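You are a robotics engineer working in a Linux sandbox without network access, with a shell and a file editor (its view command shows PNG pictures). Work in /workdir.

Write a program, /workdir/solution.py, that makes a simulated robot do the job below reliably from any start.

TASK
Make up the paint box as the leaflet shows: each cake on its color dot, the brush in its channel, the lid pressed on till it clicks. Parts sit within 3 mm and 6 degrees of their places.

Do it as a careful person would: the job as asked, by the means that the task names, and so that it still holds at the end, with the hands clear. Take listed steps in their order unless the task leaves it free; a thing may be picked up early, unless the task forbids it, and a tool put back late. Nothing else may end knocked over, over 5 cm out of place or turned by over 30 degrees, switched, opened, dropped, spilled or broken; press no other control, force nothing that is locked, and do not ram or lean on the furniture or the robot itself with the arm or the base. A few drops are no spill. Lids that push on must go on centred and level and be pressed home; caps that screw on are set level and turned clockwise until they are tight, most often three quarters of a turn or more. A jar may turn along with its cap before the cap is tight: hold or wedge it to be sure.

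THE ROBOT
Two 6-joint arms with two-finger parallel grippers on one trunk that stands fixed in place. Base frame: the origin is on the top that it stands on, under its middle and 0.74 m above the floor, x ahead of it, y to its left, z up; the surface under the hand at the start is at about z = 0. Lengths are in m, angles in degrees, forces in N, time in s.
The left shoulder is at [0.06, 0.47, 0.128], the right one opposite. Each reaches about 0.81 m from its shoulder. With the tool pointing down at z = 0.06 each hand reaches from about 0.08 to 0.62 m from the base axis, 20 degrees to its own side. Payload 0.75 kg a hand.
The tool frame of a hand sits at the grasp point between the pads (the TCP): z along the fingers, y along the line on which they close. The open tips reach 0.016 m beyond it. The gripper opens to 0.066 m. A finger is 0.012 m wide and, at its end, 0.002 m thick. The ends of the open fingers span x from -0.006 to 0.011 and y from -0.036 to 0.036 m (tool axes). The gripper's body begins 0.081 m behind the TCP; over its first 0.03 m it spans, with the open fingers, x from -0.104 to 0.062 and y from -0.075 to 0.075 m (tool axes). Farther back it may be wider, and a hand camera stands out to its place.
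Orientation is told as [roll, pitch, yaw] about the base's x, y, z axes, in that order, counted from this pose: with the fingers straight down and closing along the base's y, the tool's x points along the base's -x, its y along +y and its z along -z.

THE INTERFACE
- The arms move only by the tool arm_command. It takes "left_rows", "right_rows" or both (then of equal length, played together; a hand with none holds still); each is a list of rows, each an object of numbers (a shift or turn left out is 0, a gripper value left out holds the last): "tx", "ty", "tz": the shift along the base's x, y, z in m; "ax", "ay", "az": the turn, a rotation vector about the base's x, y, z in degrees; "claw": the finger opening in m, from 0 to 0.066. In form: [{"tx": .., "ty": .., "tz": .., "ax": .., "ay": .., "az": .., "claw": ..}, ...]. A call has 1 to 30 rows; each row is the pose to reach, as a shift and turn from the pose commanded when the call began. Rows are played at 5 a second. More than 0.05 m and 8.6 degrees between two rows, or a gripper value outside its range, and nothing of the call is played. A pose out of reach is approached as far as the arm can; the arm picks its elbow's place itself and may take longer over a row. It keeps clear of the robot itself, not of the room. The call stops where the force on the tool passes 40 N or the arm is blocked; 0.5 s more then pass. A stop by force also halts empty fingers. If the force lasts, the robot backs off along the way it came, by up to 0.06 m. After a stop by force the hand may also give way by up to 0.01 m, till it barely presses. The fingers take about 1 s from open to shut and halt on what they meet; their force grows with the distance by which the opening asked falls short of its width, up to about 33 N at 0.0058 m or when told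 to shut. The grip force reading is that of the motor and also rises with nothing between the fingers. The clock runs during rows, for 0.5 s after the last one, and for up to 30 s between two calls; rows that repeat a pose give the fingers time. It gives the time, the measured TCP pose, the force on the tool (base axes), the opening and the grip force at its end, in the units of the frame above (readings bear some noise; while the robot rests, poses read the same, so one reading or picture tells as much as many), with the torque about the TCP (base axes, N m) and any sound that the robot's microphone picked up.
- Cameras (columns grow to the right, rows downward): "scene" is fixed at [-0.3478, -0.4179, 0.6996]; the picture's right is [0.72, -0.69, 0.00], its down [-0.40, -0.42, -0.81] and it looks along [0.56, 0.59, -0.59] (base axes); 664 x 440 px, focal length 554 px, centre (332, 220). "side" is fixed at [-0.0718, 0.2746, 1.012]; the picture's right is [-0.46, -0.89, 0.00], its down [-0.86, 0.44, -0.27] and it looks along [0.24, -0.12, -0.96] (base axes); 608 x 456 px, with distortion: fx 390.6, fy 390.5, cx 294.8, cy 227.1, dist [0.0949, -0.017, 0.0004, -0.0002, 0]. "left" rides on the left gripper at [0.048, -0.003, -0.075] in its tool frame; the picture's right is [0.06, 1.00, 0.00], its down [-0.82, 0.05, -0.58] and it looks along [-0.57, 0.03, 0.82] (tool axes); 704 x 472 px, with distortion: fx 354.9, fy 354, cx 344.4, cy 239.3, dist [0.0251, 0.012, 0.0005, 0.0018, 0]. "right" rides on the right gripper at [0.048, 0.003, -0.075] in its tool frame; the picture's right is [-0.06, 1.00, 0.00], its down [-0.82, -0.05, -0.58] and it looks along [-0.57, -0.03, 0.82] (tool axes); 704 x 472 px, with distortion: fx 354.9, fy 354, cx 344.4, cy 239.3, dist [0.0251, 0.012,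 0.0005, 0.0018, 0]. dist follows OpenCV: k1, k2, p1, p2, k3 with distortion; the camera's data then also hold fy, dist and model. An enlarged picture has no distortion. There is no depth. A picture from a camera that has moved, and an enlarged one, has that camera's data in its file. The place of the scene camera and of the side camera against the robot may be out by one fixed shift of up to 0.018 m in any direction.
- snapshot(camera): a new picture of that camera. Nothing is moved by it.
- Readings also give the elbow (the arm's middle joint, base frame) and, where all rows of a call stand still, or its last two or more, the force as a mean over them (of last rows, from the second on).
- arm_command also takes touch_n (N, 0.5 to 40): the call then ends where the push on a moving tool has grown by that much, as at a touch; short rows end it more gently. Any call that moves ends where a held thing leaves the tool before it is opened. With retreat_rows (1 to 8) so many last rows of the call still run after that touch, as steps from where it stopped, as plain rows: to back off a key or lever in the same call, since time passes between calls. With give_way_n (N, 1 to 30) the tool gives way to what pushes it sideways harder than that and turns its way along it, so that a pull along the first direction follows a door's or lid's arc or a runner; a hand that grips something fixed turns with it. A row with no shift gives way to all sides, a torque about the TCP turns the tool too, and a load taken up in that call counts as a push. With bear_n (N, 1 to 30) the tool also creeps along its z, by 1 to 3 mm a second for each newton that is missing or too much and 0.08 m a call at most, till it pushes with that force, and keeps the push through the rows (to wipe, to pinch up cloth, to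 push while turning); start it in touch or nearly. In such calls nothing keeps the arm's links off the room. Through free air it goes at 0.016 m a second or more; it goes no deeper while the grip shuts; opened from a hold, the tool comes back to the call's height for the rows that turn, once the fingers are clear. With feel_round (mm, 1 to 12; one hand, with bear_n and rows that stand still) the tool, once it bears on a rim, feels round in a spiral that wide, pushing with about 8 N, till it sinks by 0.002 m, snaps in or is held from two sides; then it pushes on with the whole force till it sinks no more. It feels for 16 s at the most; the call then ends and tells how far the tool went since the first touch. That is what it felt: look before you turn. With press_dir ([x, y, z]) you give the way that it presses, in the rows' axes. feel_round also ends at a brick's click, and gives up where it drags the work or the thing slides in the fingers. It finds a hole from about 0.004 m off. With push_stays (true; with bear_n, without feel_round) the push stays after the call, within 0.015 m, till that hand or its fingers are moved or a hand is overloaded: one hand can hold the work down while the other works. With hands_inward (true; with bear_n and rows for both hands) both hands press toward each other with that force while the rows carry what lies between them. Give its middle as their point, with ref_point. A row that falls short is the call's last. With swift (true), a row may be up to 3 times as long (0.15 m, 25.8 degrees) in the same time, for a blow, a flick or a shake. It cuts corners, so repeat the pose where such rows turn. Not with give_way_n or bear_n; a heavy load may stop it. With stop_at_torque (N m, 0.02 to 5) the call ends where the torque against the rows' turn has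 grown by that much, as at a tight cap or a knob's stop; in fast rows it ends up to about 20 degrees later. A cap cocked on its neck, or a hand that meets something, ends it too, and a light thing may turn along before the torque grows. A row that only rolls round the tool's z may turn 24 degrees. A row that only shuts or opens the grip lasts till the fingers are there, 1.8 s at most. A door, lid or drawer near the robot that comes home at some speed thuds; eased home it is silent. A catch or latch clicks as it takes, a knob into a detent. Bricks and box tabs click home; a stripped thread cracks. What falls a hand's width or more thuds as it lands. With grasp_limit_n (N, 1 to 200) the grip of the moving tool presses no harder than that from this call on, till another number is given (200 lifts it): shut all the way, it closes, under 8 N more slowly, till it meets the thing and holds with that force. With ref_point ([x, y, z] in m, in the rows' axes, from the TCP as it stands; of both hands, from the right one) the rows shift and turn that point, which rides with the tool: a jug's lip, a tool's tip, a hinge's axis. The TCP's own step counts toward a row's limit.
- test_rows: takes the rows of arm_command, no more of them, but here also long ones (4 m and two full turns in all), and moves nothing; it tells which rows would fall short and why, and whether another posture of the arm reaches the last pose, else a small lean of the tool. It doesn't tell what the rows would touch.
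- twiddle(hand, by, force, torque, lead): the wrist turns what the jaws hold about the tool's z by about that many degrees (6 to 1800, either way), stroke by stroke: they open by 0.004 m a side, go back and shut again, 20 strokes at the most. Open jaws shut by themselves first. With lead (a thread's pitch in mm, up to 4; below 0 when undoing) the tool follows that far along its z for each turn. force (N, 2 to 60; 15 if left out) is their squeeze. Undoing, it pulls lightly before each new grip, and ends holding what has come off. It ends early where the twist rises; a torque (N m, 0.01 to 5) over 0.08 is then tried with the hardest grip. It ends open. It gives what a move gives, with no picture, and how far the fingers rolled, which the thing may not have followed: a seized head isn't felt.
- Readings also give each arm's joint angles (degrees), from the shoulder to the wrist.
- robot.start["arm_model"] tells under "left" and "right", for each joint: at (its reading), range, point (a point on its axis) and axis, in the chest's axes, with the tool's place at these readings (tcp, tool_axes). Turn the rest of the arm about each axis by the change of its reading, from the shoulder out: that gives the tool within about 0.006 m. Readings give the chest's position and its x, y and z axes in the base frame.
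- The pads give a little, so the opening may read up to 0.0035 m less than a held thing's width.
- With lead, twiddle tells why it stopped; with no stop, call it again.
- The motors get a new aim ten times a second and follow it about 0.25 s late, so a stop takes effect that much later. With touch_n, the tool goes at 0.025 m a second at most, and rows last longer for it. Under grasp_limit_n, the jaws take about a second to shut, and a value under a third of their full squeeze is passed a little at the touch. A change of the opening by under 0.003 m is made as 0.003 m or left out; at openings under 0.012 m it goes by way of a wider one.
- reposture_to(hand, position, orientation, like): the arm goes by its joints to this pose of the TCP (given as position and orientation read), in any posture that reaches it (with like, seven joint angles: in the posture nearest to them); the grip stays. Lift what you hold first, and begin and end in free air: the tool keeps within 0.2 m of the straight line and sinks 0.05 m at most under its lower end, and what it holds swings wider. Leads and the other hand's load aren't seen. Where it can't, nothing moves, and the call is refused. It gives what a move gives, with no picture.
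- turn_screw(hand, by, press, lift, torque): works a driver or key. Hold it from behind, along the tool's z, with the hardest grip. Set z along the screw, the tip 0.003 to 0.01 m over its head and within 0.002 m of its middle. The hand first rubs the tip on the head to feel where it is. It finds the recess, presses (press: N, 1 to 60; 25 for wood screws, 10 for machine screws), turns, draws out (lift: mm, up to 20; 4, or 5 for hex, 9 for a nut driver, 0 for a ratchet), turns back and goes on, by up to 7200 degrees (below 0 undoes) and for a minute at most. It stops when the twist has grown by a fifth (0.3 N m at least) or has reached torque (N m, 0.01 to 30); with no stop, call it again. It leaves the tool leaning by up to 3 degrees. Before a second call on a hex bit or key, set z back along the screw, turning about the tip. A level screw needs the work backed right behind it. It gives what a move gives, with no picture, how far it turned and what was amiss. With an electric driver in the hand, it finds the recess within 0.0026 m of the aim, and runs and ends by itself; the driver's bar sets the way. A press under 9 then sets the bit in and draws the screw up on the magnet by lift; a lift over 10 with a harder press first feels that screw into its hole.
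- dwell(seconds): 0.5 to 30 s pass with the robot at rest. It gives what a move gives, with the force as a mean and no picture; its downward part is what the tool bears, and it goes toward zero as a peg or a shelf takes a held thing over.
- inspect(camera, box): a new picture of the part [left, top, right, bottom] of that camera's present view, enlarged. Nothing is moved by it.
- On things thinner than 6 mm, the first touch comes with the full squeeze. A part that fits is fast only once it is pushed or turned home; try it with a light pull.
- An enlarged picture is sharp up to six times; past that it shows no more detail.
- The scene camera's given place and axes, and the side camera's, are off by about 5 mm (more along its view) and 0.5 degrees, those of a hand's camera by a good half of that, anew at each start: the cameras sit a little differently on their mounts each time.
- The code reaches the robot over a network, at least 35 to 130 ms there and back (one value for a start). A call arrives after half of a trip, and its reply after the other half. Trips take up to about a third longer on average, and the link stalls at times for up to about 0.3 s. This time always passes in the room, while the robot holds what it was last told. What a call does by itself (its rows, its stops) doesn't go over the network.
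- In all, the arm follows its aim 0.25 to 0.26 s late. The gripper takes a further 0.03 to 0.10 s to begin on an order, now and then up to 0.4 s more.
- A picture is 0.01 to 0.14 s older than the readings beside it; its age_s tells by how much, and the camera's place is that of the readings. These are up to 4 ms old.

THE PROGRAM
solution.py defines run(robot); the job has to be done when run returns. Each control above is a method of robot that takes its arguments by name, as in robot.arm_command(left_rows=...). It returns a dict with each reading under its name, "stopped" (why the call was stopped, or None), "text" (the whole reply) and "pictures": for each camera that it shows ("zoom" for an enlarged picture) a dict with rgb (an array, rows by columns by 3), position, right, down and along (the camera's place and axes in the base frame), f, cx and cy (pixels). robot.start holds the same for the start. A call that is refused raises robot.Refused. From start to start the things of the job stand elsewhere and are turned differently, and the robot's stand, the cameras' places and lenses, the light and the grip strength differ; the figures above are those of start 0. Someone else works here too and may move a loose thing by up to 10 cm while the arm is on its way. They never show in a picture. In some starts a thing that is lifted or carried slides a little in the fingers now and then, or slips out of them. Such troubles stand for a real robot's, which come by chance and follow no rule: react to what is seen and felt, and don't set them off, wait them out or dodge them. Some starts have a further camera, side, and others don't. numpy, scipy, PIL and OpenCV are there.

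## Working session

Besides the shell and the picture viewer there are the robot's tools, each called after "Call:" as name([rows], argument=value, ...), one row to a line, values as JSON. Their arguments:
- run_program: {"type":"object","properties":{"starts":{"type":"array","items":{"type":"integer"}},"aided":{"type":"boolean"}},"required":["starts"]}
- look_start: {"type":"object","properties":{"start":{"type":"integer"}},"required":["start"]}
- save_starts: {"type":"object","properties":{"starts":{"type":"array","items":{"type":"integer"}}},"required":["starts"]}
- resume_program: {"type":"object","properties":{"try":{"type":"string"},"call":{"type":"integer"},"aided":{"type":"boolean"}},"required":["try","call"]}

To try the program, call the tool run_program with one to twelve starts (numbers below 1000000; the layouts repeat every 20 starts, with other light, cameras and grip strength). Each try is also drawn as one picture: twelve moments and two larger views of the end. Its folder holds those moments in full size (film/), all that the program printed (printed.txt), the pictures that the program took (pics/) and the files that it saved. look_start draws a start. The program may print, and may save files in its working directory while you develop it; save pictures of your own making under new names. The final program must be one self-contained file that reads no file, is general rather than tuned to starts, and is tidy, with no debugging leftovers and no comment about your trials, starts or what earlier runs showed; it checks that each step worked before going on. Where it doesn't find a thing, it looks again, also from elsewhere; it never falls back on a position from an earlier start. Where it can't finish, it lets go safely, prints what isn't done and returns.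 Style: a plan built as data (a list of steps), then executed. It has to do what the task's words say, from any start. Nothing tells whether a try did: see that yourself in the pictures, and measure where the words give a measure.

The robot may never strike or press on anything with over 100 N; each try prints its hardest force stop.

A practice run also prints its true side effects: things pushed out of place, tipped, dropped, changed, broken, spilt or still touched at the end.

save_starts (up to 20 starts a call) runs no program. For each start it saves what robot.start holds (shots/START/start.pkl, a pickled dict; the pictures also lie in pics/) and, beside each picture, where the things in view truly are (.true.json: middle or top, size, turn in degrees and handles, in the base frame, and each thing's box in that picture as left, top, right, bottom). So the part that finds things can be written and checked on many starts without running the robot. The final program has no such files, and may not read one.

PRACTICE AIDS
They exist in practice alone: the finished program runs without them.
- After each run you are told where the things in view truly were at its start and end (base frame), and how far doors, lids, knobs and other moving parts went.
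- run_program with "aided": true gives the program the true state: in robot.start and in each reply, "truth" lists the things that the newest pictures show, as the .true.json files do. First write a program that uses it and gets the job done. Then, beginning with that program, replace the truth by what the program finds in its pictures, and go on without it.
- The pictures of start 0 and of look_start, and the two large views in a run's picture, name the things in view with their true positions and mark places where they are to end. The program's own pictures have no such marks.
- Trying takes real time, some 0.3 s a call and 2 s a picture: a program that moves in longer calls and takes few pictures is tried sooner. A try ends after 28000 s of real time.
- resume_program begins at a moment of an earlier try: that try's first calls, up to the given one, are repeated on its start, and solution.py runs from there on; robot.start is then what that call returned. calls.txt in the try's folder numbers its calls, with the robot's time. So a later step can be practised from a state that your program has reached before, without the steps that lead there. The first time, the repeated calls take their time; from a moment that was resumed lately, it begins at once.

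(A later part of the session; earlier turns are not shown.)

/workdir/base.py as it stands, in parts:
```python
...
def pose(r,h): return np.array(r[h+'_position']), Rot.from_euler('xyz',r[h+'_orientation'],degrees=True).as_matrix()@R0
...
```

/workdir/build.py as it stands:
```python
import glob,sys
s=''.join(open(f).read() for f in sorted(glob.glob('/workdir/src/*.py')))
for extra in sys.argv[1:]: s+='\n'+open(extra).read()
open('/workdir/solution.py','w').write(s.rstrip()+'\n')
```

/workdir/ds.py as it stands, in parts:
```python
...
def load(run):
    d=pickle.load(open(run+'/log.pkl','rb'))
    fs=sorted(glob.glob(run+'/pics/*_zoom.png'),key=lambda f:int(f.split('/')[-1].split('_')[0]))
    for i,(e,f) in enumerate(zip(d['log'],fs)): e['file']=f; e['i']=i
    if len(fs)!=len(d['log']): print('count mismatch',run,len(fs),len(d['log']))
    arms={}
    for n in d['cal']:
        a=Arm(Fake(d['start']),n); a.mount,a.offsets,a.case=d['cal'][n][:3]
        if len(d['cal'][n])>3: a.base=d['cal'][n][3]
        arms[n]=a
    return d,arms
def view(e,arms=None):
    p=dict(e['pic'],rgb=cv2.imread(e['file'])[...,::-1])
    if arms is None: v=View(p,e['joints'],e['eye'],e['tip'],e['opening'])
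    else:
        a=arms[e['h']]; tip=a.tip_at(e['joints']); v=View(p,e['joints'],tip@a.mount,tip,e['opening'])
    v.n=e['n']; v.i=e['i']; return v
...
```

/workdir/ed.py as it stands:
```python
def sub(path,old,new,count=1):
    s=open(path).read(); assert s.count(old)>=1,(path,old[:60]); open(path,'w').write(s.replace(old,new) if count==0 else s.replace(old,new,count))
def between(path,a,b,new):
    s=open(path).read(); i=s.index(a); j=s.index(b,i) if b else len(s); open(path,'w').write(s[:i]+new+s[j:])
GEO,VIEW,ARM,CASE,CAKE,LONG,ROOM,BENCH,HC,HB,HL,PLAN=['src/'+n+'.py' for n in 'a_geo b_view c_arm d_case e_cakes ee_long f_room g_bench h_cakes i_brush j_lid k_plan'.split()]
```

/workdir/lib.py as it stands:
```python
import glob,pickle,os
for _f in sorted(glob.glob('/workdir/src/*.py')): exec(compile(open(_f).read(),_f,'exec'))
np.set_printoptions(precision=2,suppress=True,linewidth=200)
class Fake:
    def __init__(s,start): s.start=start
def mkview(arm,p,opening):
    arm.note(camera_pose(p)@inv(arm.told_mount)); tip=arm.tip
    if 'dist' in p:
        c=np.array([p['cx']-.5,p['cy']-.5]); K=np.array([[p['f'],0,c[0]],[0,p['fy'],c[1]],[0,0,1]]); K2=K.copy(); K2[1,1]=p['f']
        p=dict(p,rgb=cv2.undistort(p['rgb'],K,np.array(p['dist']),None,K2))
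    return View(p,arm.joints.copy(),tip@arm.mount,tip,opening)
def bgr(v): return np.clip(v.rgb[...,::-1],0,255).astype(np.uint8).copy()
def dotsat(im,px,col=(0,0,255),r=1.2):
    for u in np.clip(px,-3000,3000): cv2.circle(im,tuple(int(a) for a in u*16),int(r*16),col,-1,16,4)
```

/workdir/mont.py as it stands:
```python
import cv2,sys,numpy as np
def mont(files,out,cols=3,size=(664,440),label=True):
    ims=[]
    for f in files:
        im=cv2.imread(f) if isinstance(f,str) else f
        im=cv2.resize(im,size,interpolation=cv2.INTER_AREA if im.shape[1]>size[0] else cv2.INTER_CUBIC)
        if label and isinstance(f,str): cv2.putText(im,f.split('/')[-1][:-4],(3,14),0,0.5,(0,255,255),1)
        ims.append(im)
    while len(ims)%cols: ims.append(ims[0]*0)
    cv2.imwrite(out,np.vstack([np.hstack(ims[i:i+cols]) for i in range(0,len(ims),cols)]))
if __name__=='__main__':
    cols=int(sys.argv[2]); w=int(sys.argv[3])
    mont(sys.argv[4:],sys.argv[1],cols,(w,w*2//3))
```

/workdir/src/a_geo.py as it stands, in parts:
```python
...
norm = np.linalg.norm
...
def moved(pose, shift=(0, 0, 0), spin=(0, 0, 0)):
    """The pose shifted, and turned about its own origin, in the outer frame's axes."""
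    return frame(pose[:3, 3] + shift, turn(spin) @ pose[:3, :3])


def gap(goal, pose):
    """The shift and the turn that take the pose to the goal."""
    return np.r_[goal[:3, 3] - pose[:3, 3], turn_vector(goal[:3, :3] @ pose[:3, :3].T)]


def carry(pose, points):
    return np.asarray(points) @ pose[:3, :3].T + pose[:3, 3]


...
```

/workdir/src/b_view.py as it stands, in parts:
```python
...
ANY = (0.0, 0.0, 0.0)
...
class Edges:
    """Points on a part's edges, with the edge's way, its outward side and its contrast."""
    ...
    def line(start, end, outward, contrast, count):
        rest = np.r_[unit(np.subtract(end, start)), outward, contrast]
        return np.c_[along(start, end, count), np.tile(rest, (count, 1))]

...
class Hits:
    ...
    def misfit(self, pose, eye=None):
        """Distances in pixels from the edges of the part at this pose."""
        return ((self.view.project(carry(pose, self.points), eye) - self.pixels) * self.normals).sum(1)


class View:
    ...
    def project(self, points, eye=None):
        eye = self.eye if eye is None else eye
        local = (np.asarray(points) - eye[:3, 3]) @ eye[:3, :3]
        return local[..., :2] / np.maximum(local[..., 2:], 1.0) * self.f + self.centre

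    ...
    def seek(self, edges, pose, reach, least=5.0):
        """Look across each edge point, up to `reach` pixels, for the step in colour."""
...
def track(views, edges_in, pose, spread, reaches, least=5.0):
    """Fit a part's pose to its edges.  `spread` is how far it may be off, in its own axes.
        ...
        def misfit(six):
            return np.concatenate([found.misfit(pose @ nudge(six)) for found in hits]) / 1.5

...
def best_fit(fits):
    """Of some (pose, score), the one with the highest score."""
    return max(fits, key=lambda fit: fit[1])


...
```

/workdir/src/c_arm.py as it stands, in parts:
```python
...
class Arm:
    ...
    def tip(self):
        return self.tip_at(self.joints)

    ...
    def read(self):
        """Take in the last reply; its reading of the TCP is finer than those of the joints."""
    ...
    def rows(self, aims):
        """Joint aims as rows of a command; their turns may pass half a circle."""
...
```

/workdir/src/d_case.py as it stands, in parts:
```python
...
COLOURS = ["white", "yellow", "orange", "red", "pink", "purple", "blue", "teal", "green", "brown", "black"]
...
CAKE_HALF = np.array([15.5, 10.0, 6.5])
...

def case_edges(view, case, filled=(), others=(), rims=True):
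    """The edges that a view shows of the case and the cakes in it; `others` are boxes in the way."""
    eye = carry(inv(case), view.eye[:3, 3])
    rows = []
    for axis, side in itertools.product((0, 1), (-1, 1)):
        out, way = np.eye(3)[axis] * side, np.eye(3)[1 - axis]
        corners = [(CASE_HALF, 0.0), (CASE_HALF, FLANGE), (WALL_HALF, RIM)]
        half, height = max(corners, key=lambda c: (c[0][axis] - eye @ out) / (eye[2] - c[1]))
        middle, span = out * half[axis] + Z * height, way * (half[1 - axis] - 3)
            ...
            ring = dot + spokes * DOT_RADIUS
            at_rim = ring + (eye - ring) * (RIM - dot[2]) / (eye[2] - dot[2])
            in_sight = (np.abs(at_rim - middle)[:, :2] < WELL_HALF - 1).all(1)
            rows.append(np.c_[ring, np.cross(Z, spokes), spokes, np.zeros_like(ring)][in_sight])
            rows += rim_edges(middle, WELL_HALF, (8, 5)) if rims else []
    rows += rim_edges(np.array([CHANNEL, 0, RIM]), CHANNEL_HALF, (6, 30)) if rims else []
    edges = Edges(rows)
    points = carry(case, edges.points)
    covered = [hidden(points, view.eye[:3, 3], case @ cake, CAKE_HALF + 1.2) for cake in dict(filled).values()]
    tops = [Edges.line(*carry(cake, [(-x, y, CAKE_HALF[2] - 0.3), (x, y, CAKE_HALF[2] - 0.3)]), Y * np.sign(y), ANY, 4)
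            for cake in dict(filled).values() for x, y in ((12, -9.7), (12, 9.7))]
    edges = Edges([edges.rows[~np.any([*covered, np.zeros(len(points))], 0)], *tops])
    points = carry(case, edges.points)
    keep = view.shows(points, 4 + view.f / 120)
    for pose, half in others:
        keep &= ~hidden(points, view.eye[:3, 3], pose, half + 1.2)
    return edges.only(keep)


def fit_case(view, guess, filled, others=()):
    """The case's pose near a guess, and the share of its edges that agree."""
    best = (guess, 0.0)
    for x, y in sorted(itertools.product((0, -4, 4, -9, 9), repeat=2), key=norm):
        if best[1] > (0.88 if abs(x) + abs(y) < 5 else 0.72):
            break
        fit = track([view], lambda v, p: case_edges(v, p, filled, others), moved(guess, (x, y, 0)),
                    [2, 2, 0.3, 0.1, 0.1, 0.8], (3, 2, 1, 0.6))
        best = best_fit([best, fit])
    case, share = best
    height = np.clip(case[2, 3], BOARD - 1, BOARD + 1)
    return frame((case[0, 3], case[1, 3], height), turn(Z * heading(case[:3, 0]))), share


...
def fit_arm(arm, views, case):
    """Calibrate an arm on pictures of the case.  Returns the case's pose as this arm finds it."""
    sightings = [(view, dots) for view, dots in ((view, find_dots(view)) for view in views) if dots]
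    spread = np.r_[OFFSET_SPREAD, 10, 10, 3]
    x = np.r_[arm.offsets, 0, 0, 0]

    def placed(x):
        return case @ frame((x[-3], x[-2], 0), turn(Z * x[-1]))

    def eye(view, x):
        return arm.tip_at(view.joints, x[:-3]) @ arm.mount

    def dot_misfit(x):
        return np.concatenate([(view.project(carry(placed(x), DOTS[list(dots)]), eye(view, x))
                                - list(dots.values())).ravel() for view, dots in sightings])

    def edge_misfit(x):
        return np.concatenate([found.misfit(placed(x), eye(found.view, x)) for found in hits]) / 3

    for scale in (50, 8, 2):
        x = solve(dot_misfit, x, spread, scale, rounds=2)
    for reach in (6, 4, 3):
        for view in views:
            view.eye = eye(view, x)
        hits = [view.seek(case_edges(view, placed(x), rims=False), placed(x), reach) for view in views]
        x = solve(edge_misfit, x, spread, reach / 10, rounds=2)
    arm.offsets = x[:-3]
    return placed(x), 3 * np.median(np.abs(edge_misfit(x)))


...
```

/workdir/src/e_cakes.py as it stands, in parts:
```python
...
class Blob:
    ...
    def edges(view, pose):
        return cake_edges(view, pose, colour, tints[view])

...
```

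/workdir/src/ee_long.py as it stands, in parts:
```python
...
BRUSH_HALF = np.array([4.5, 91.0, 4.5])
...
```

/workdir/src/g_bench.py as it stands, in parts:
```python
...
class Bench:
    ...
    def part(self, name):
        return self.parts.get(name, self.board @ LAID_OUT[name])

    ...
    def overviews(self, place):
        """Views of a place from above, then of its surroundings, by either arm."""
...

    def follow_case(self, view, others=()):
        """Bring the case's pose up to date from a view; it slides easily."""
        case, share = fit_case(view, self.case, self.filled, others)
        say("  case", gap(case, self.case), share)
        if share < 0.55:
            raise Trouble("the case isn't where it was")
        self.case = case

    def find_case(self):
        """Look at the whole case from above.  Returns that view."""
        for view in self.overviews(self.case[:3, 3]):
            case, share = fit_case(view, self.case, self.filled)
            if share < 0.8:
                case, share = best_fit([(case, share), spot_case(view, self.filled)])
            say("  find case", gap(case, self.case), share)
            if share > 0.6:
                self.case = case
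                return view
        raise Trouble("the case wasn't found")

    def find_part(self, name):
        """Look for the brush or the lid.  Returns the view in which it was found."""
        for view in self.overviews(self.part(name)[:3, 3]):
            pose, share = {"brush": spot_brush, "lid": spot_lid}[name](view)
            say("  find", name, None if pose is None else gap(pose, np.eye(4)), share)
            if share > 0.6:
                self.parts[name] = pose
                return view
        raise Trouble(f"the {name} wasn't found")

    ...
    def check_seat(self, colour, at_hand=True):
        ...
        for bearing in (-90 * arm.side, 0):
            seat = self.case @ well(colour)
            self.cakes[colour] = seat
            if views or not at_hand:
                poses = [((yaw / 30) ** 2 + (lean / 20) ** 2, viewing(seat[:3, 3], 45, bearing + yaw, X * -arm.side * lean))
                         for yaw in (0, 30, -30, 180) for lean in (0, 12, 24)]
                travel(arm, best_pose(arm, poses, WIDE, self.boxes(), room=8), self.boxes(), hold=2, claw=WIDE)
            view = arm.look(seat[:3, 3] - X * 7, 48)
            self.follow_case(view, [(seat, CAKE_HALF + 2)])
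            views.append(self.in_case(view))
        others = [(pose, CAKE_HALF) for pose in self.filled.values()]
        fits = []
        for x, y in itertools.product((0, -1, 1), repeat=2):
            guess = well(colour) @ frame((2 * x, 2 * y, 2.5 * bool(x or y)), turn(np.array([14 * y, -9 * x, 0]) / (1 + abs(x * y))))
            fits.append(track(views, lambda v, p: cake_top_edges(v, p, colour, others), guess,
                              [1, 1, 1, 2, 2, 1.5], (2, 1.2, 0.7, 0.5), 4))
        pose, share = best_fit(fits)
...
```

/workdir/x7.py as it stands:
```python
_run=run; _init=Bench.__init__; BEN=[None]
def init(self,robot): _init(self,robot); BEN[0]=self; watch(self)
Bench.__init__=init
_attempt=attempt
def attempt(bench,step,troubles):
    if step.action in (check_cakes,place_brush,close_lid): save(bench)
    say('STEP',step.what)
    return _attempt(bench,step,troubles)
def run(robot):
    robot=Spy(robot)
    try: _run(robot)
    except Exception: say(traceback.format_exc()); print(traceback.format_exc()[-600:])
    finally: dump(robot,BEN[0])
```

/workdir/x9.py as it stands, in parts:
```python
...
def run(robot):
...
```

Call:
resume_program(try="022_start57", call=753, aided=true)

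```text
start 57: the program ran to its end; ended at 1037 s after 135 calls; force stops 0; side effects: none; picture: runs/025_start57/film.png
truly, at the start (base frame, m): paint cake middle [0.203, 0.285, 0.011], turned -43.0 degrees; paint cake middle [0.277, -0.26, 0.016], turned 103.0 degrees; paint cake middle [0.298, 0.137, 0.016], turned 6.0 degrees; paint cake middle [0.388, -0.343, 0.011], turned 133.0 degrees; paint cake middle [0.36, -0.257, 0.016], turned -31.0 degrees; paint cake middle [0.404, 0.281, 0.007], turned 86.0 degrees; paint cake middle [0.201, -0.219, 0.016], turned -122.0 degrees; paint cake middle [0.419, 0.232, 0.012], turned -132.0 degrees; paint cake middle [0.177, -0.322, 0.01], turned 4.0 degrees; paint cake middle [0.209, 0.131, 0.016], turned 32.0 degrees; paint cake middle [0.35, 0.241, 0.016], turned -115.0 degrees; paint brush middle [0.202, -0.03, 0.022], turned -90.0 degrees; paint case lid middle [0.363, -0.03, 0.018], turned -90.0 degrees; paint kit board middle [0.297, -0.03, 0.011], turned -90.0 degrees; paint case middle [0.272, -0.03, 0.013], turned -90.0 degrees; paint box leaflet middle [0.578, -0.024, 0.133], turned -83.0 degrees
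truly, at the end (base frame, m): paint cake middle [0.276, 0.083, 0.019], turned -90.0 degrees; paint cake middle [0.276, 0.059, 0.019], turned 90.0 degrees; paint cake middle [0.276, 0.035, 0.019], turned -90.0 degrees; paint cake middle [0.276, 0.011, 0.019], turned 90.0 degrees; paint cake middle [0.276, -0.013, 0.019], turned -89.0 degrees; paint cake middle [0.276, -0.037, 0.019], turned -90.0 degrees; paint cake middle [0.276, -0.061, 0.019], turned -90.0 degrees; paint cake middle [0.276, -0.085, 0.019], turned -90.0 degrees; paint cake middle [0.276, -0.109, 0.019], turned 90.0 degrees; paint cake middle [0.276, -0.133, 0.019], turned 90.0 degrees; paint cake middle [0.275, -0.157, 0.019], turned -90.0 degrees; paint brush middle [0.252, -0.037, 0.017], turned -90.0 degrees; paint case lid middle [0.363, -0.03, 0.018], turned -90.0 degrees; paint case middle [0.269, -0.037, 0.013], turned -90.0 degrees; paint kit board middle [0.297, -0.03, 0.011], turned -90.0 degrees; paint box leaflet middle [0.578, -0.024, 0.133], turned -83.0 degrees
Trying to have every cake on its dot: the case isn't where it was
Trying to have every cake on its dot: the case isn't where it was
Trying to have every cake on its dot: the case isn't where it was
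Trying to have every cake on its dot: the case isn't where it was
Trying to have every cake on its dot: the case isn't where it was
NOT DONE have every cake on its dot
```

```bash
cd /workdir && grep -v "shows.*True" runs/025_start57/log.txt | cut -c1-200 | head -60; python3 - <<'E'
exec(open('ds.py').read())
d,arms=load('runs/024_start56'); L=d['log']
ims=[cv2.imread(L[i]['file']) for i in (4,5)]
d,arms=load('runs/025_start57'); L=d['log']
print(len(L))
E
```

```text
   2|  1 STEP have every cake on its dot
   6|  2   find case [0.03 -0.11 0.14 0.00 0.00 0.03] 0.94
   6|  2   shows blue [0.39 0.39 -0.00 -0.00 0.00 -0.11] 0.82 False
   6|  2   doubt teal
   6|  2   doubt blue
   6|  2 blue right [264.91 -80.34 26.70]
  10|  3   see blue [263.79 -79.07 31.49] tilt 0.07 score 0.89
  14|  4   see blue [263.69 -79.09 31.89] tilt 0.09 score 0.95
  20|  4   grasp off [-0.13 -1.08 -1.50 0.39 -0.49 0.10] lean 0.14 reach 440.60
  21|  4   held 30.00
  23|  5   grip [-1.17 -0.04 1.41] [-0.18 -0.04 0.40 -0.01 -0.00 0.01] 0.95
  28|  6   grip [-1.16 -0.05 1.33] [0.01 -0.01 -0.08 -0.00 -0.01 0.01] 0.94
  28|  6   case [0.27 0.44 0.00 0.00 0.00 0.03] 0.55
  28|  6 TROUBLE have every cake on its dot the case isn't where it was
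  30|  6   set down [277.87 -270.50 15.50] lean 0.27 tilt 0.00
  35|  7   grip [-1.04 -0.05 1.42] [0.13 -0.00 0.09 -0.02 -0.06 0.03] 1.00
  40|  7   down [0.21 0.63 0.69]
  46|  8   find case [-0.06 0.00 -0.10 0.00 0.00 -0.07] 0.86
  50|  9   find case [0.22 0.25 -0.06 0.00 0.00 0.03] 0.87
  50|  9 blue right [278.04 -269.77 16.11]
  54| 10   see blue [278.52 -269.88 15.62] tilt 0.02 score 1.03
  58| 11   see blue [278.52 -269.84 15.48] tilt 0.09 score 0.82
  61| 11   grasp off [0.41 -0.41 -0.37 0.97 -1.27 0.58] lean 0.10 reach 296.12
  62| 11   held 30.00
  64| 12   grip [-0.21 -0.06 -0.56] [0.20 -0.06 -0.43 -0.01 -0.06 0.01] 1.00
  69| 13   grip [-0.12 -0.05 -0.76] [0.09 0.00 -0.19 -0.01 -0.01 0.01] 0.98
  69| 13   case [0.18 0.03 -0.08 0.00 0.00 0.12] 0.57
  69| 13   hover [1.00 -1.00] [2.67 2.95 14.68]
  70| 13   near [2.60 3.02 5.39]
  71| 13   dipped [3.98 2.44 -3.50] [-1.00 -1.80 -1.60]
  72| 13   slid [0.59 0.25] [-1.50 0.30 -1.00]
  73| 13   slid [0.39 0.25] [-1.50 -2.20 -0.80]
  74| 13   slid [0.29 0.36] [-1.10 1.40 -1.40]
  75| 13   slid [0.15 0.24] [0.10 1.90 0.00]
  79| 14   case [0.69 -0.71 0.09 0.00 0.00 0.09] 0.72
  83| 15   case [-0.35 -0.08 0.13 0.00 0.00 -0.51] 0.51
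  83| 15 TROUBLE have every cake on its dot the case isn't where it was
  87| 16   find case [-0.40 -0.17 -0.08 0.00 0.00 -0.14] 0.74
  91| 17   find case [0.13 0.24 -0.00 0.00 0.00 -0.02] 0.74
  95| 18   case [-0.03 -0.17 -0.15 0.00 0.00 0.05] 0.61
  99| 19   case [-0.14 -0.10 0.11 0.00 0.00 -0.06] 0.43
  99| 19 TROUBLE have every cake on its dot the case isn't where it was
 103| 20   find case [0.00 0.08 0.24 0.00 0.00 -0.12] 0.74
 107| 21   find case [-0.14 -0.17 -0.06 0.00 0.00 0.10] 0.74
 111| 22   case [0.29 -0.42 -0.03 0.00 0.00 -0.04] 0.61
 115| 23   case [-0.01 0.36 0.10 0.00 0.00 -0.32] 0.49
 115| 23 TROUBLE have every cake on its dot the case isn't where it was
 119| 24   find case [-0.38 0.08 0.09 0.00 0.00 -0.02] 0.74
 123| 25   find case [-0.13 0.74 -0.11 0.00 0.00 0.04] 0.74
 127| 26   case [0.35 -0.88 -0.12 0.00 0.00 -0.07] 0.60
 131| 27   case [0.08 0.54 0.15 0.00 0.00 -0.29] 0.49
 131| 27 TROUBLE have every cake on its dot the case isn't where it was
 135| 28   find case [0.16 0.58 0.08 0.00 0.00 0.01] 0.74
 135| 28 END time 1036.90Traceback (most recent call last):
  File "<stdin>", line 2, in <module>
  File "<string>", line 10, in load
  File "/workdir/src/c_arm.py", line 39, in __init__
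    picture = start["pictures"][name]
              ~~~~~~~~~~~~~~~~~^^^^^^
KeyError: 'left'
```

```bash
cd /workdir && python3 - <<'E'
exec(open('ed.py').read())
sub('ds.py',"    for n in d['cal']:","    for n in d['cal'] if 'left' in d['start']['pictures'] and 'arm_model' in d['start'] else ():")
sub(BENCH,'''    def follow_case(self, view, others=()):
        """Bring the case's pose up to date from a view; it slides easily."""
        case, share = fit_case(view, self.case, self.filled, others)
''','''    def screens(self):
        """The loose things that may hide some of the case."""
        return [(self.part("brush"), BRUSH_HALF + 1), *((pose, CAKE_HALF + 1) for pose in self.cakes.values())]

    def follow_case(self, view, others=()):
        """Bring the case's pose up to date from a view; it slides easily."""
        case, share = fit_case(view, self.case, self.filled, [*others, *self.screens()])
''')
sub(BENCH,"case, share = fit_case(view, self.case, self.filled)\n","case, share = fit_case(view, self.case, self.filled, self.screens())\n")
sub(BENCH,"self.follow_case(view, [(seat, CAKE_HALF + 2)])","self.follow_case(view, [(seat, CAKE_HALF + 2)])")
E
python3 - <<'E'
exec(open('/workdir/ds.py').read())
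d,arms=load('/workdir/runs/025_start57'); L=d['log']; ims=[]
for i in (6,13,14,15,16,18,19,23,27):
    e=L[i]; v=view(e); st=e['state']
    others=[(st['parts']['brush'],BRUSH_HALF+1)]+[(p,CAKE_HALF+1) for p in st['cakes'].values()]
    if st['held']: others.append((v.tip@st['held'][1],CAKE_HALF))
    case,share=fit_case(v,st['case'],st['filled'],others)
    print(i,np.round(gap(case,st['case']),2),round(share,2),list(st['cakes']))
    if i in (6,15,19,14):
        im=cv2.imread(e['file']); ed=case_edges(v,case,st['filled'],others); h=v.seek(ed,case,3)
        dotsat(im,v.project(carry(case,ed.points)),(0,0,255),1.5); ok=np.abs(h.misfit(case))<1.2; dotsat(im,h.pixels[ok],(0,255,0),1.5); ims.append(im)
cv2.imwrite('/workdir/v/m.png',np.vstack([np.hstack(ims[k:k+2]) for k in (0,2)]))
E
```

```text
count mismatch /workdir/runs/025_start57 30 29
6 [ 0.9  -9.96 -0.02  0.    0.   -0.18] 0.25 ['teal', 'blue']
13 [ 1.78 -5.65 -0.04  0.    0.    0.12] 0.12 ['teal', 'blue']
14 [ 2.21  7.1  -0.13  0.    0.   -0.37] 0.57 ['teal', 'blue']
15 [ 0.44  9.95 -0.15  0.    0.   -0.33] 0.32 ['teal', 'blue']
16 [ 2.91 -8.91 -0.03  0.    0.   -0.66] 0.29 ['teal', 'blue']
18 [-3.63  4.64  0.05  0.    0.   -0.07] 0.2 ['teal', 'blue']
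19 [-0.   -0.89 -0.    0.    0.    0.01] 0.34 ['teal', 'blue']
23 [-8.97  2.88 -0.03  0.    0.   -0.08] 0.33 ['teal', 'blue']
27 [-4.13 -0.99  0.11  0.    0.   -0.34] 0.34 ['teal', 'blue']
```

View /workdir/v/m.png

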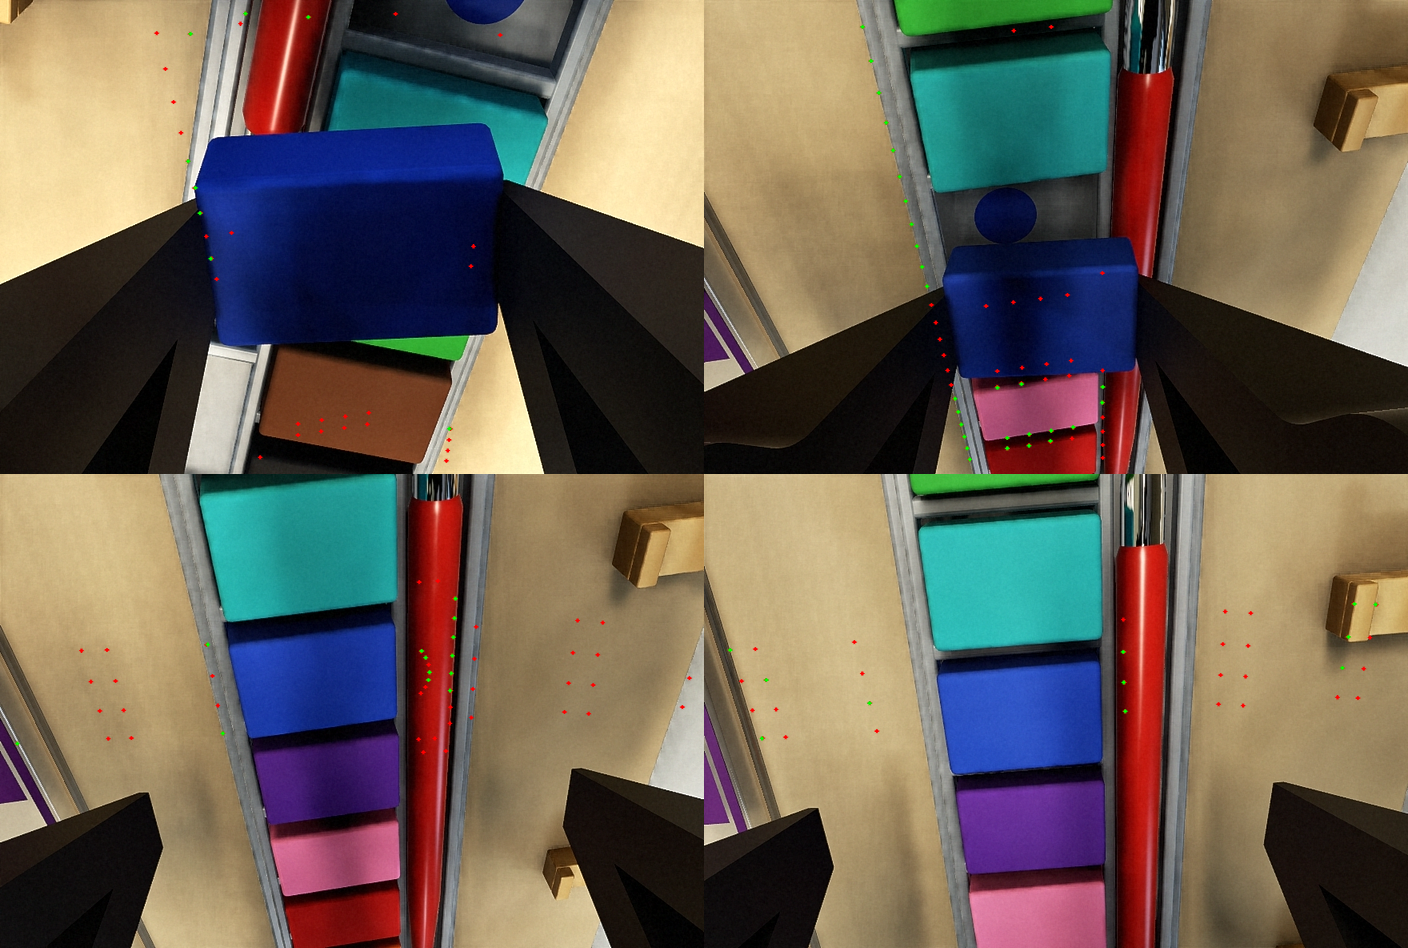

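```bash
cd /workdir && python3 - <<'E'
exec(open('ed.py').read())
sub('ds.py',"    for i,(e,f) in enumerate","    if len(fs)==len(d['log'])+1: fs=fs[1:]\n    for i,(e,f) in enumerate")
E
python3 - <<'E'
exec(open('/workdir/ds.py').read())
d,arms=load('/workdir/runs/025_start57'); L=d['log']; ims=[]
for i in (6,13,14,15,16,18,19,23,27):
    e=L[i]; v=view(e); st=e['state']
    others=[(st['parts']['brush'],BRUSH_HALF+1)]+[(p,CAKE_HALF+1) for p in st['cakes'].values()]
    if st['held']: others.append((v.tip@st['held'][1],CAKE_HALF))
    case,share=fit_case(v,st['case'],st['filled'],others)
    print(i,np.round(gap(case,st['case']),2),round(share,2),list(st['cakes']))
    if i in (6,15,19,14):
        im=cv2.imread(e['file']); ed=case_edges(v,case,st['filled'],others); h=v.seek(ed,case,3)
        dotsat(im,v.project(carry(case,ed.points)),(0,0,255),1.5); ok=np.abs(h.misfit(case))<1.2; dotsat(im,h.pixels[ok],(0,255,0),1.5); ims.append(im)
cv2.imwrite('/workdir/v/m.png',np.vstack([np.hstack(ims[k:k+2]) for k in (0,2)]))
E
```

```text
6 [0.24 0.45 0.04 0.   0.   0.02] 0.82 ['teal', 'blue']
13 [ 0.13 -0.05 -0.05  0.    0.    0.17] 0.9 ['teal', 'blue']
14 [ 0.68 -0.39  0.02  0.    0.    0.07] 0.94 ['teal', 'blue']
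15 [-3.62 -0.23  0.03  0.    0.   -0.09] 0.82 ['teal', 'blue']
16 [-0.38 -0.23 -0.06  0.    0.   -0.12] 1.0 ['teal', 'blue']
18 [-0.03 -0.28 -0.22  0.    0.    0.04] 0.98 ['teal', 'blue']
19 [-3.34 -0.15  0.08  0.    0.    0.25] 0.76 ['teal', 'blue']
23 [0.01 0.32 0.1  0.   0.   0.18] 0.75 ['teal', 'blue']
27 [-3.18  0.47  0.09  0.    0.    0.15] 0.78 ['teal', 'blue']
```

View /workdir/v/m.png

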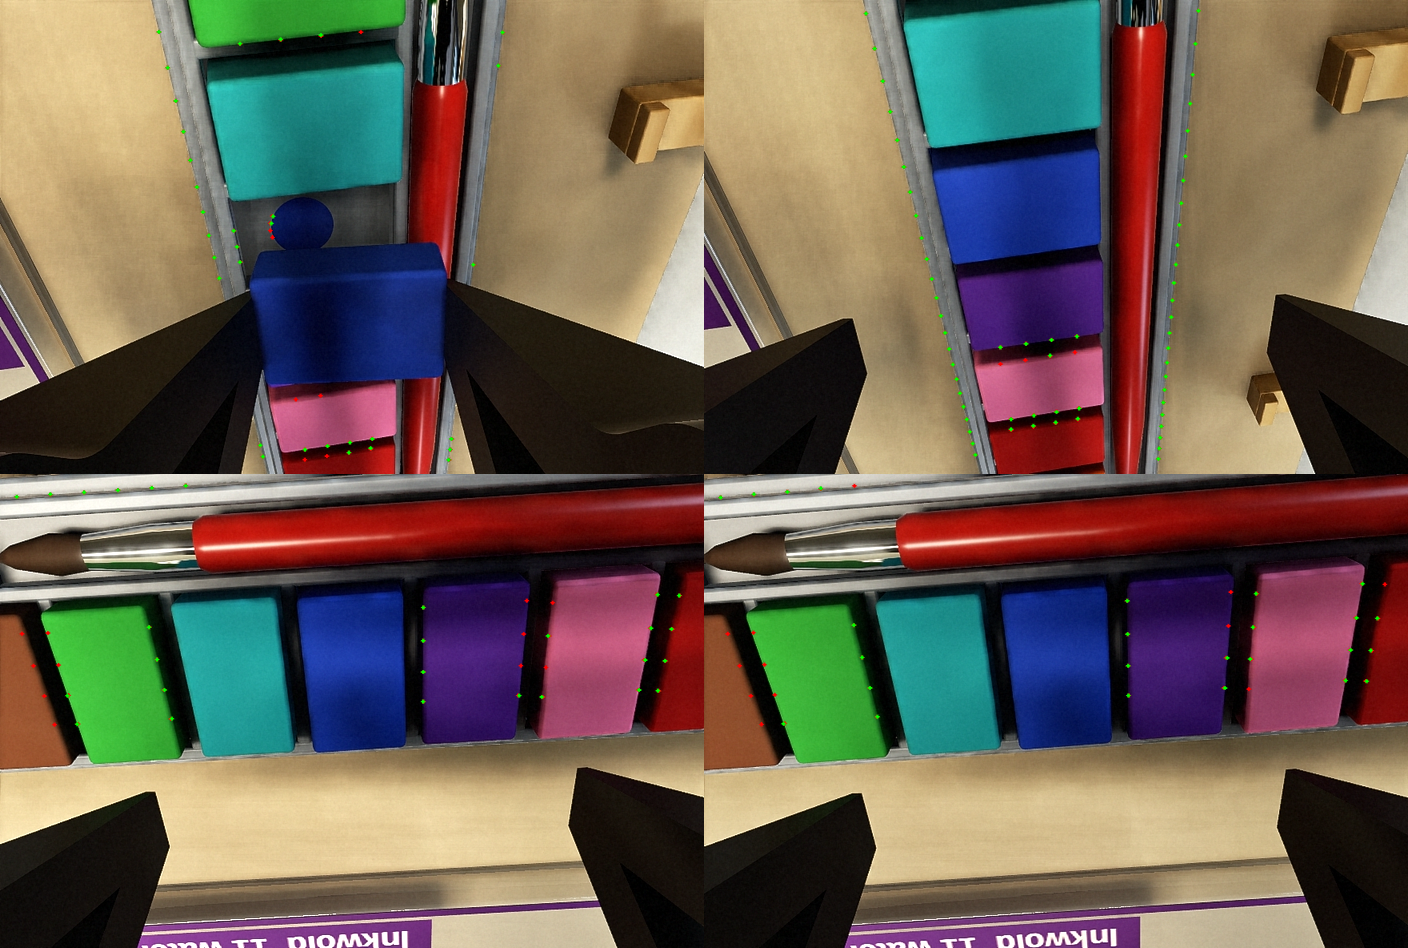

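```bash
cd /workdir && python3 - <<'E'
exec(open('ed.py').read())
between(CASE,"    tops = [Edges.line(","    edges = Edges([edges.rows[~np.any",'''    tops = [Edges.line(*carry(cake, [middle - span, middle + span]), out, ANY, count)
            for cake in filled.values() for way, across, count in ((X, Y, 4), (Y, X, 2)) for out in (across, -across)
            for middle, span in [((out + Z) * (CAKE_HALF - 0.3), way * (CAKE_HALF - 3.5))]]
''')
sub(CASE,"for cake in dict(filled).values()]","for cake in filled.values()]")
sub(CASE,"def case_edges(view, case, filled=(), others=(), rims=True):","def case_edges(view, case, filled, others=(), rims=True):")
sub(CASE,"case_edges(view, placed(x), rims=False)","case_edges(view, placed(x), {}, rims=False)")
sub(CASE,'''        fit = track([view], lambda v, p: case_edges(v, p, filled, others), moved(guess, (x, y, 0)),
                    [2, 2, 0.3, 0.1, 0.1, 0.8], (3, 2, 1, 0.6))
        best = best_fit([best, fit])
''','''        case, share = track([view], lambda v, p: case_edges(v, p, filled, others), moved(guess, (x, y, 0)),
                            [2, 2, 0.3, 0.1, 0.1, 0.8], (3, 2, 1, 0.6))
        best = best_fit([best, (case, share - 0.08 * (norm(gap(case, guess)[:2]) > 2.5))])
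''')
E
cat > t3.py <<'E'
exec(open('/workdir/ds.py').read())
import sys
from multiprocessing import Pool
def one(run):
    d,arms=load(run); L=d['log']; out=[]
    for l in open(run+'/log.txt'):
        w=l.split('|')[1].split() if '|' in l else []
        if len(w)>2 and (w[1]=='case' or w[1:3]==['find','case']):
            i=int(w[0]); e=L[i]; v=view(e); st=e['state']
            nums=[float(x) for x in re.findall(r'-?\d+\.\d+',l.split('case')[1])]
            brush=st['parts'].get('brush')
            others=([(brush,BRUSH_HALF+1)] if brush is not None else [])+[(p,CAKE_HALF+1) for p in st['cakes'].values()]
            if st['held'] and st['held'][0]!='lid': others.append((v.tip@st['held'][1],CAKE_HALF if st['held'][0] in COLOURS else BRUSH_HALF))
            case,share=fit_case(v,st['case'],st['filled'],others)
            g=gap(case,st['case']); out.append((run[-2:],i,*(g-nums[:6])[[0,1,5]],share,nums[6],*g[:2]))
    return out
if __name__=='__main__':
    with Pool(8) as p: R=sum(p.map(one,sys.argv[1:]),[])
    A=np.array([r[2:] for r in R]); print(len(A),'std',A[:,:3].std(0),'mean',A[:,:3].mean(0),'share',np.percentile(A[:,3],(0,2,10,50)),np.percentile(A[:,4],(0,2,10,50)))
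    for r in R:
        if max(abs(r[2]),abs(r[3]))>0.6 or r[5]<0.65: print(r[0],r[1],np.round(r[2:],2))
E
nproc; time python3 t3.py runs/022_start5* runs/025_start57 runs/024_start56
```

```text
2
495 std [0.05 0.19 0.05] mean [-0.02 -0.    0.  ] share [0.58 0.72 0.81 0.91] [0.43 0.64 0.8  0.92]
54 146 [-0.17  0.01 -0.26  0.64  0.7  -0.16 -0.1 ]
55 130 [ 0.1  -4.08  0.01  0.67  0.71 -0.58 -0.07]
56 128 [-0.26  0.01 -0.2   0.58  0.59  0.1  -0.08]
real	0m22.520s
user	0m40.128s
sys	0m3.397s
```

```bash
cd /workdir && python3 - <<'E'
exec(open('ed.py').read())
sub(BENCH,"""        for view in self.overviews(self.part(name)[:3, 3]):""","""        for count, view in enumerate(self.overviews(self.part(name)[:3, 3])):""")
sub(BENCH,"""            if share > 0.6:
                self.parts[name] = pose""","""            if share > max(0.8 - 0.05 * count, 0.6) and abs(pose[2, 1]) < 0.2:
                self.parts[name] = pose""")
E
python3 mkresume.py 022_start57 753 -5
```

```text
[716, 720, 753]
```

Call:
resume_program(try="022_start57", call=753, aided=true)

```text
start 57: the program ran to its end; ended at 994 s after 98 calls; force stops 0; side effects: none; picture: runs/026_start57/film.png
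truly, at the start (base frame, m): paint cake middle [0.203, 0.285, 0.011], turned -43.0 degrees; paint cake middle [0.277, -0.26, 0.016], turned 103.0 degrees; paint cake middle [0.298, 0.137, 0.016], turned 6.0 degrees; paint cake middle [0.388, -0.343, 0.011], turned 133.0 degrees; paint cake middle [0.36, -0.257, 0.016], turned -31.0 degrees; paint cake middle [0.404, 0.281, 0.007], turned 86.0 degrees; paint cake middle [0.201, -0.219, 0.016], turned -122.0 degrees; paint cake middle [0.419, 0.232, 0.012], turned -132.0 degrees; paint cake middle [0.177, -0.322, 0.01], turned 4.0 degrees; paint cake middle [0.209, 0.131, 0.016], turned 32.0 degrees; paint cake middle [0.35, 0.241, 0.016], turned -115.0 degrees; paint brush middle [0.202, -0.03, 0.022], turned -90.0 degrees; paint case lid middle [0.363, -0.03, 0.018], turned -90.0 degrees; paint kit board middle [0.297, -0.03, 0.011], turned -90.0 degrees; paint case middle [0.272, -0.03, 0.013], turned -90.0 degrees; paint box leaflet middle [0.578, -0.024, 0.133], turned -83.0 degrees
truly, at the end (base frame, m): paint cake middle [0.277, 0.085, 0.019], turned -90.0 degrees; paint cake middle [0.277, 0.061, 0.019], turned 90.0 degrees; paint cake middle [0.277, 0.037, 0.019], turned -90.0 degrees; paint cake middle [0.277, 0.013, 0.019], turned 91.0 degrees; paint cake middle [0.277, -0.011, 0.019], turned -89.0 degrees; paint cake middle [0.277, -0.036, 0.019], turned -90.0 degrees; paint cake middle [0.277, -0.059, 0.019], turned -90.0 degrees; paint cake middle [0.277, -0.083, 0.019], turned -90.0 degrees; paint cake middle [0.277, -0.108, 0.019], turned 90.0 degrees; paint cake middle [0.277, -0.131, 0.019], turned 90.0 degrees; paint cake middle [0.276, -0.155, 0.019], turned -90.0 degrees; paint brush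 middle [0.253, -0.035, 0.017], turned -90.0 degrees; paint case lid middle [0.27, -0.035, 0.021], turned -90.0 degrees; day cup middle [0.21, -0.424, 0.015], turned -90.0 degrees; day cup middle [0.28, -0.403, 0.015], turned -90.0 degrees; timer battery middle [0.36, -0.417, 0.029], turned -90.0 degrees
DONE
```

```bash
cd /workdir && grep -v "shows.*True" runs/026_start57/log.txt | cut -c1-200 | head -70
```

```text
   2|  1 STEP have every cake on its dot
   6|  2   find case [-0.03 -0.12 0.00 0.00 0.00 -0.04] 0.91
   6|  2   shows blue [0.43 0.35 -0.00 -0.00 0.00 -0.08] 0.73 False
   6|  2   doubt blue
   6|  2 blue right [264.86 -80.36 26.59]
  10|  3   see blue [263.92 -79.18 31.64] tilt 0.02 score 0.90
  14|  4   see blue [263.95 -79.14 31.38] tilt 0.08 score 0.95
  18|  4   grasp off [-0.47 1.42 0.71 1.26 -0.01 0.02] lean 0.09 reach 440.67
  19|  4   held 30.00
  21|  5   grip [1.42 -0.08 -1.36] [-0.04 -0.08 -0.12 0.00 -0.01 -0.01] 0.86
  26|  6   grip [1.43 -0.07 -1.31] [0.01 0.00 0.05 -0.01 -0.02 0.01] 0.90
  26|  6   case [0.21 0.14 -0.03 0.00 0.00 0.15] 0.84
  26|  6   hover [1.00 -1.00] [4.70 -0.07 11.11]
  28|  6   near [1.78 2.45 4.61]
  29|  6   dipped [2.04 4.10 -3.07] [-1.00 -0.30 -0.90]
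  30|  6   slid [0.12 1.11] [-2.10 -0.70 -1.10]
  31|  6   slid [0.44 -0.78] [0.00 0.80 -0.60]
  32|  6   slid [0.44 -0.68] [-1.30 -1.00 -0.70]
  33|  6   slid [-0.17 -0.14] [-1.60 -1.50 -1.20]
  37|  7   case [0.38 -1.29 -0.22 0.00 0.00 -0.06] 0.82
  41|  8   case [-0.10 -0.06 0.03 0.00 0.00 0.00] 0.64
  41|  8   SEATED? blue [0.57 -0.09 -0.16 0.59 0.24 0.26] 0.99
  41|  8 STEP lay the brush in its channel
  45|  9   find case [-0.11 -0.12 0.11 0.00 0.00 -0.05] 0.96
  45|  9 BRUSH [0.67 0.06 -0.00 -0.00 0.00 0.01] 1.00
  45|  9 STEP have every cake on its dot
  49| 10   find case [0.22 -0.27 0.02 0.00 0.00 -0.05] 0.96
  49| 10 STEP press the lid on till it clicks
  53| 11   find case [0.14 0.17 -0.06 0.00 0.00 0.07] 0.96
  57| 12   find lid [363.80 -30.22 25.93 -0.05 -0.74 0.48] 0.95
  61| 13   refit lid [0.05 0.56 0.50 0.12 0.29 0.07] 0.96
  61| 13   refit lid [-0.02 -0.49 -0.48 -0.11 -0.14 -0.05] 0.93
  67| 13   grasp off [-0.14 -0.20 1.01 0.64 0.21 0.06] lean 0.58 reach 534.42
  68| 13   held 57.30
  70| 14   grip lid [0.31 -0.10 -0.29 0.18 0.03 -0.02] 0.97 57.30
  74| 15   grip lid [0.01 0.03 0.05 0.15 -0.02 0.01] 0.96 57.30
  74| 15   case [-0.19 0.28 -0.03 0.00 0.00 -0.05] 0.83
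  74| 15   hover [3.61 2.50 12.28] [2.13 -4.68 -0.16]
  76| 15   near [2.90 1.88 3.08] [1.46 -4.24 -0.05]
  77| 15   dipped [0.90 0.79 -2.66] [1.46 -4.34 0.14] [-0.10 -1.00 -1.50]
  78| 15   slid [-1.00 -1.00] [0.70 3.80 2.40]
  84| 16   find case [0.58 0.97 -0.01 0.00 0.00 0.29] 0.97
  84| 16 LID [0.16 0.19 2.44 -0.03 -0.64 0.11] 0.84
  89| 16   press 0 [0.17 -0.75 -2.51 -0.28 0.04 0.13]
  90| 16   pressed 10 [-1.00 -3.02 -1.80 -1.35 0.52 0.06] [-0.30 -0.90 9.60]
  91| 16    [arm_command] heard: snap
  91| 16   pressed 18 [-1.31 -3.63 -0.50 -1.83 0.85 -0.02] [-1.90 -4.10 19.10]
  96| 17   find case [0.47 1.38 -0.08 0.00 0.00 -0.08] 0.98
  96| 17 LID [0.15 -0.04 1.23 0.03 -0.65 -0.01] 0.86
  96| 17 STEP take the hands clear
  98| 17 END time 993.50
```

```bash
cd /workdir && python3 build.py dev.py x7.py && python3 -c "import ast;ast.parse(open('solution.py').read())"
```

```text
(no output)
```

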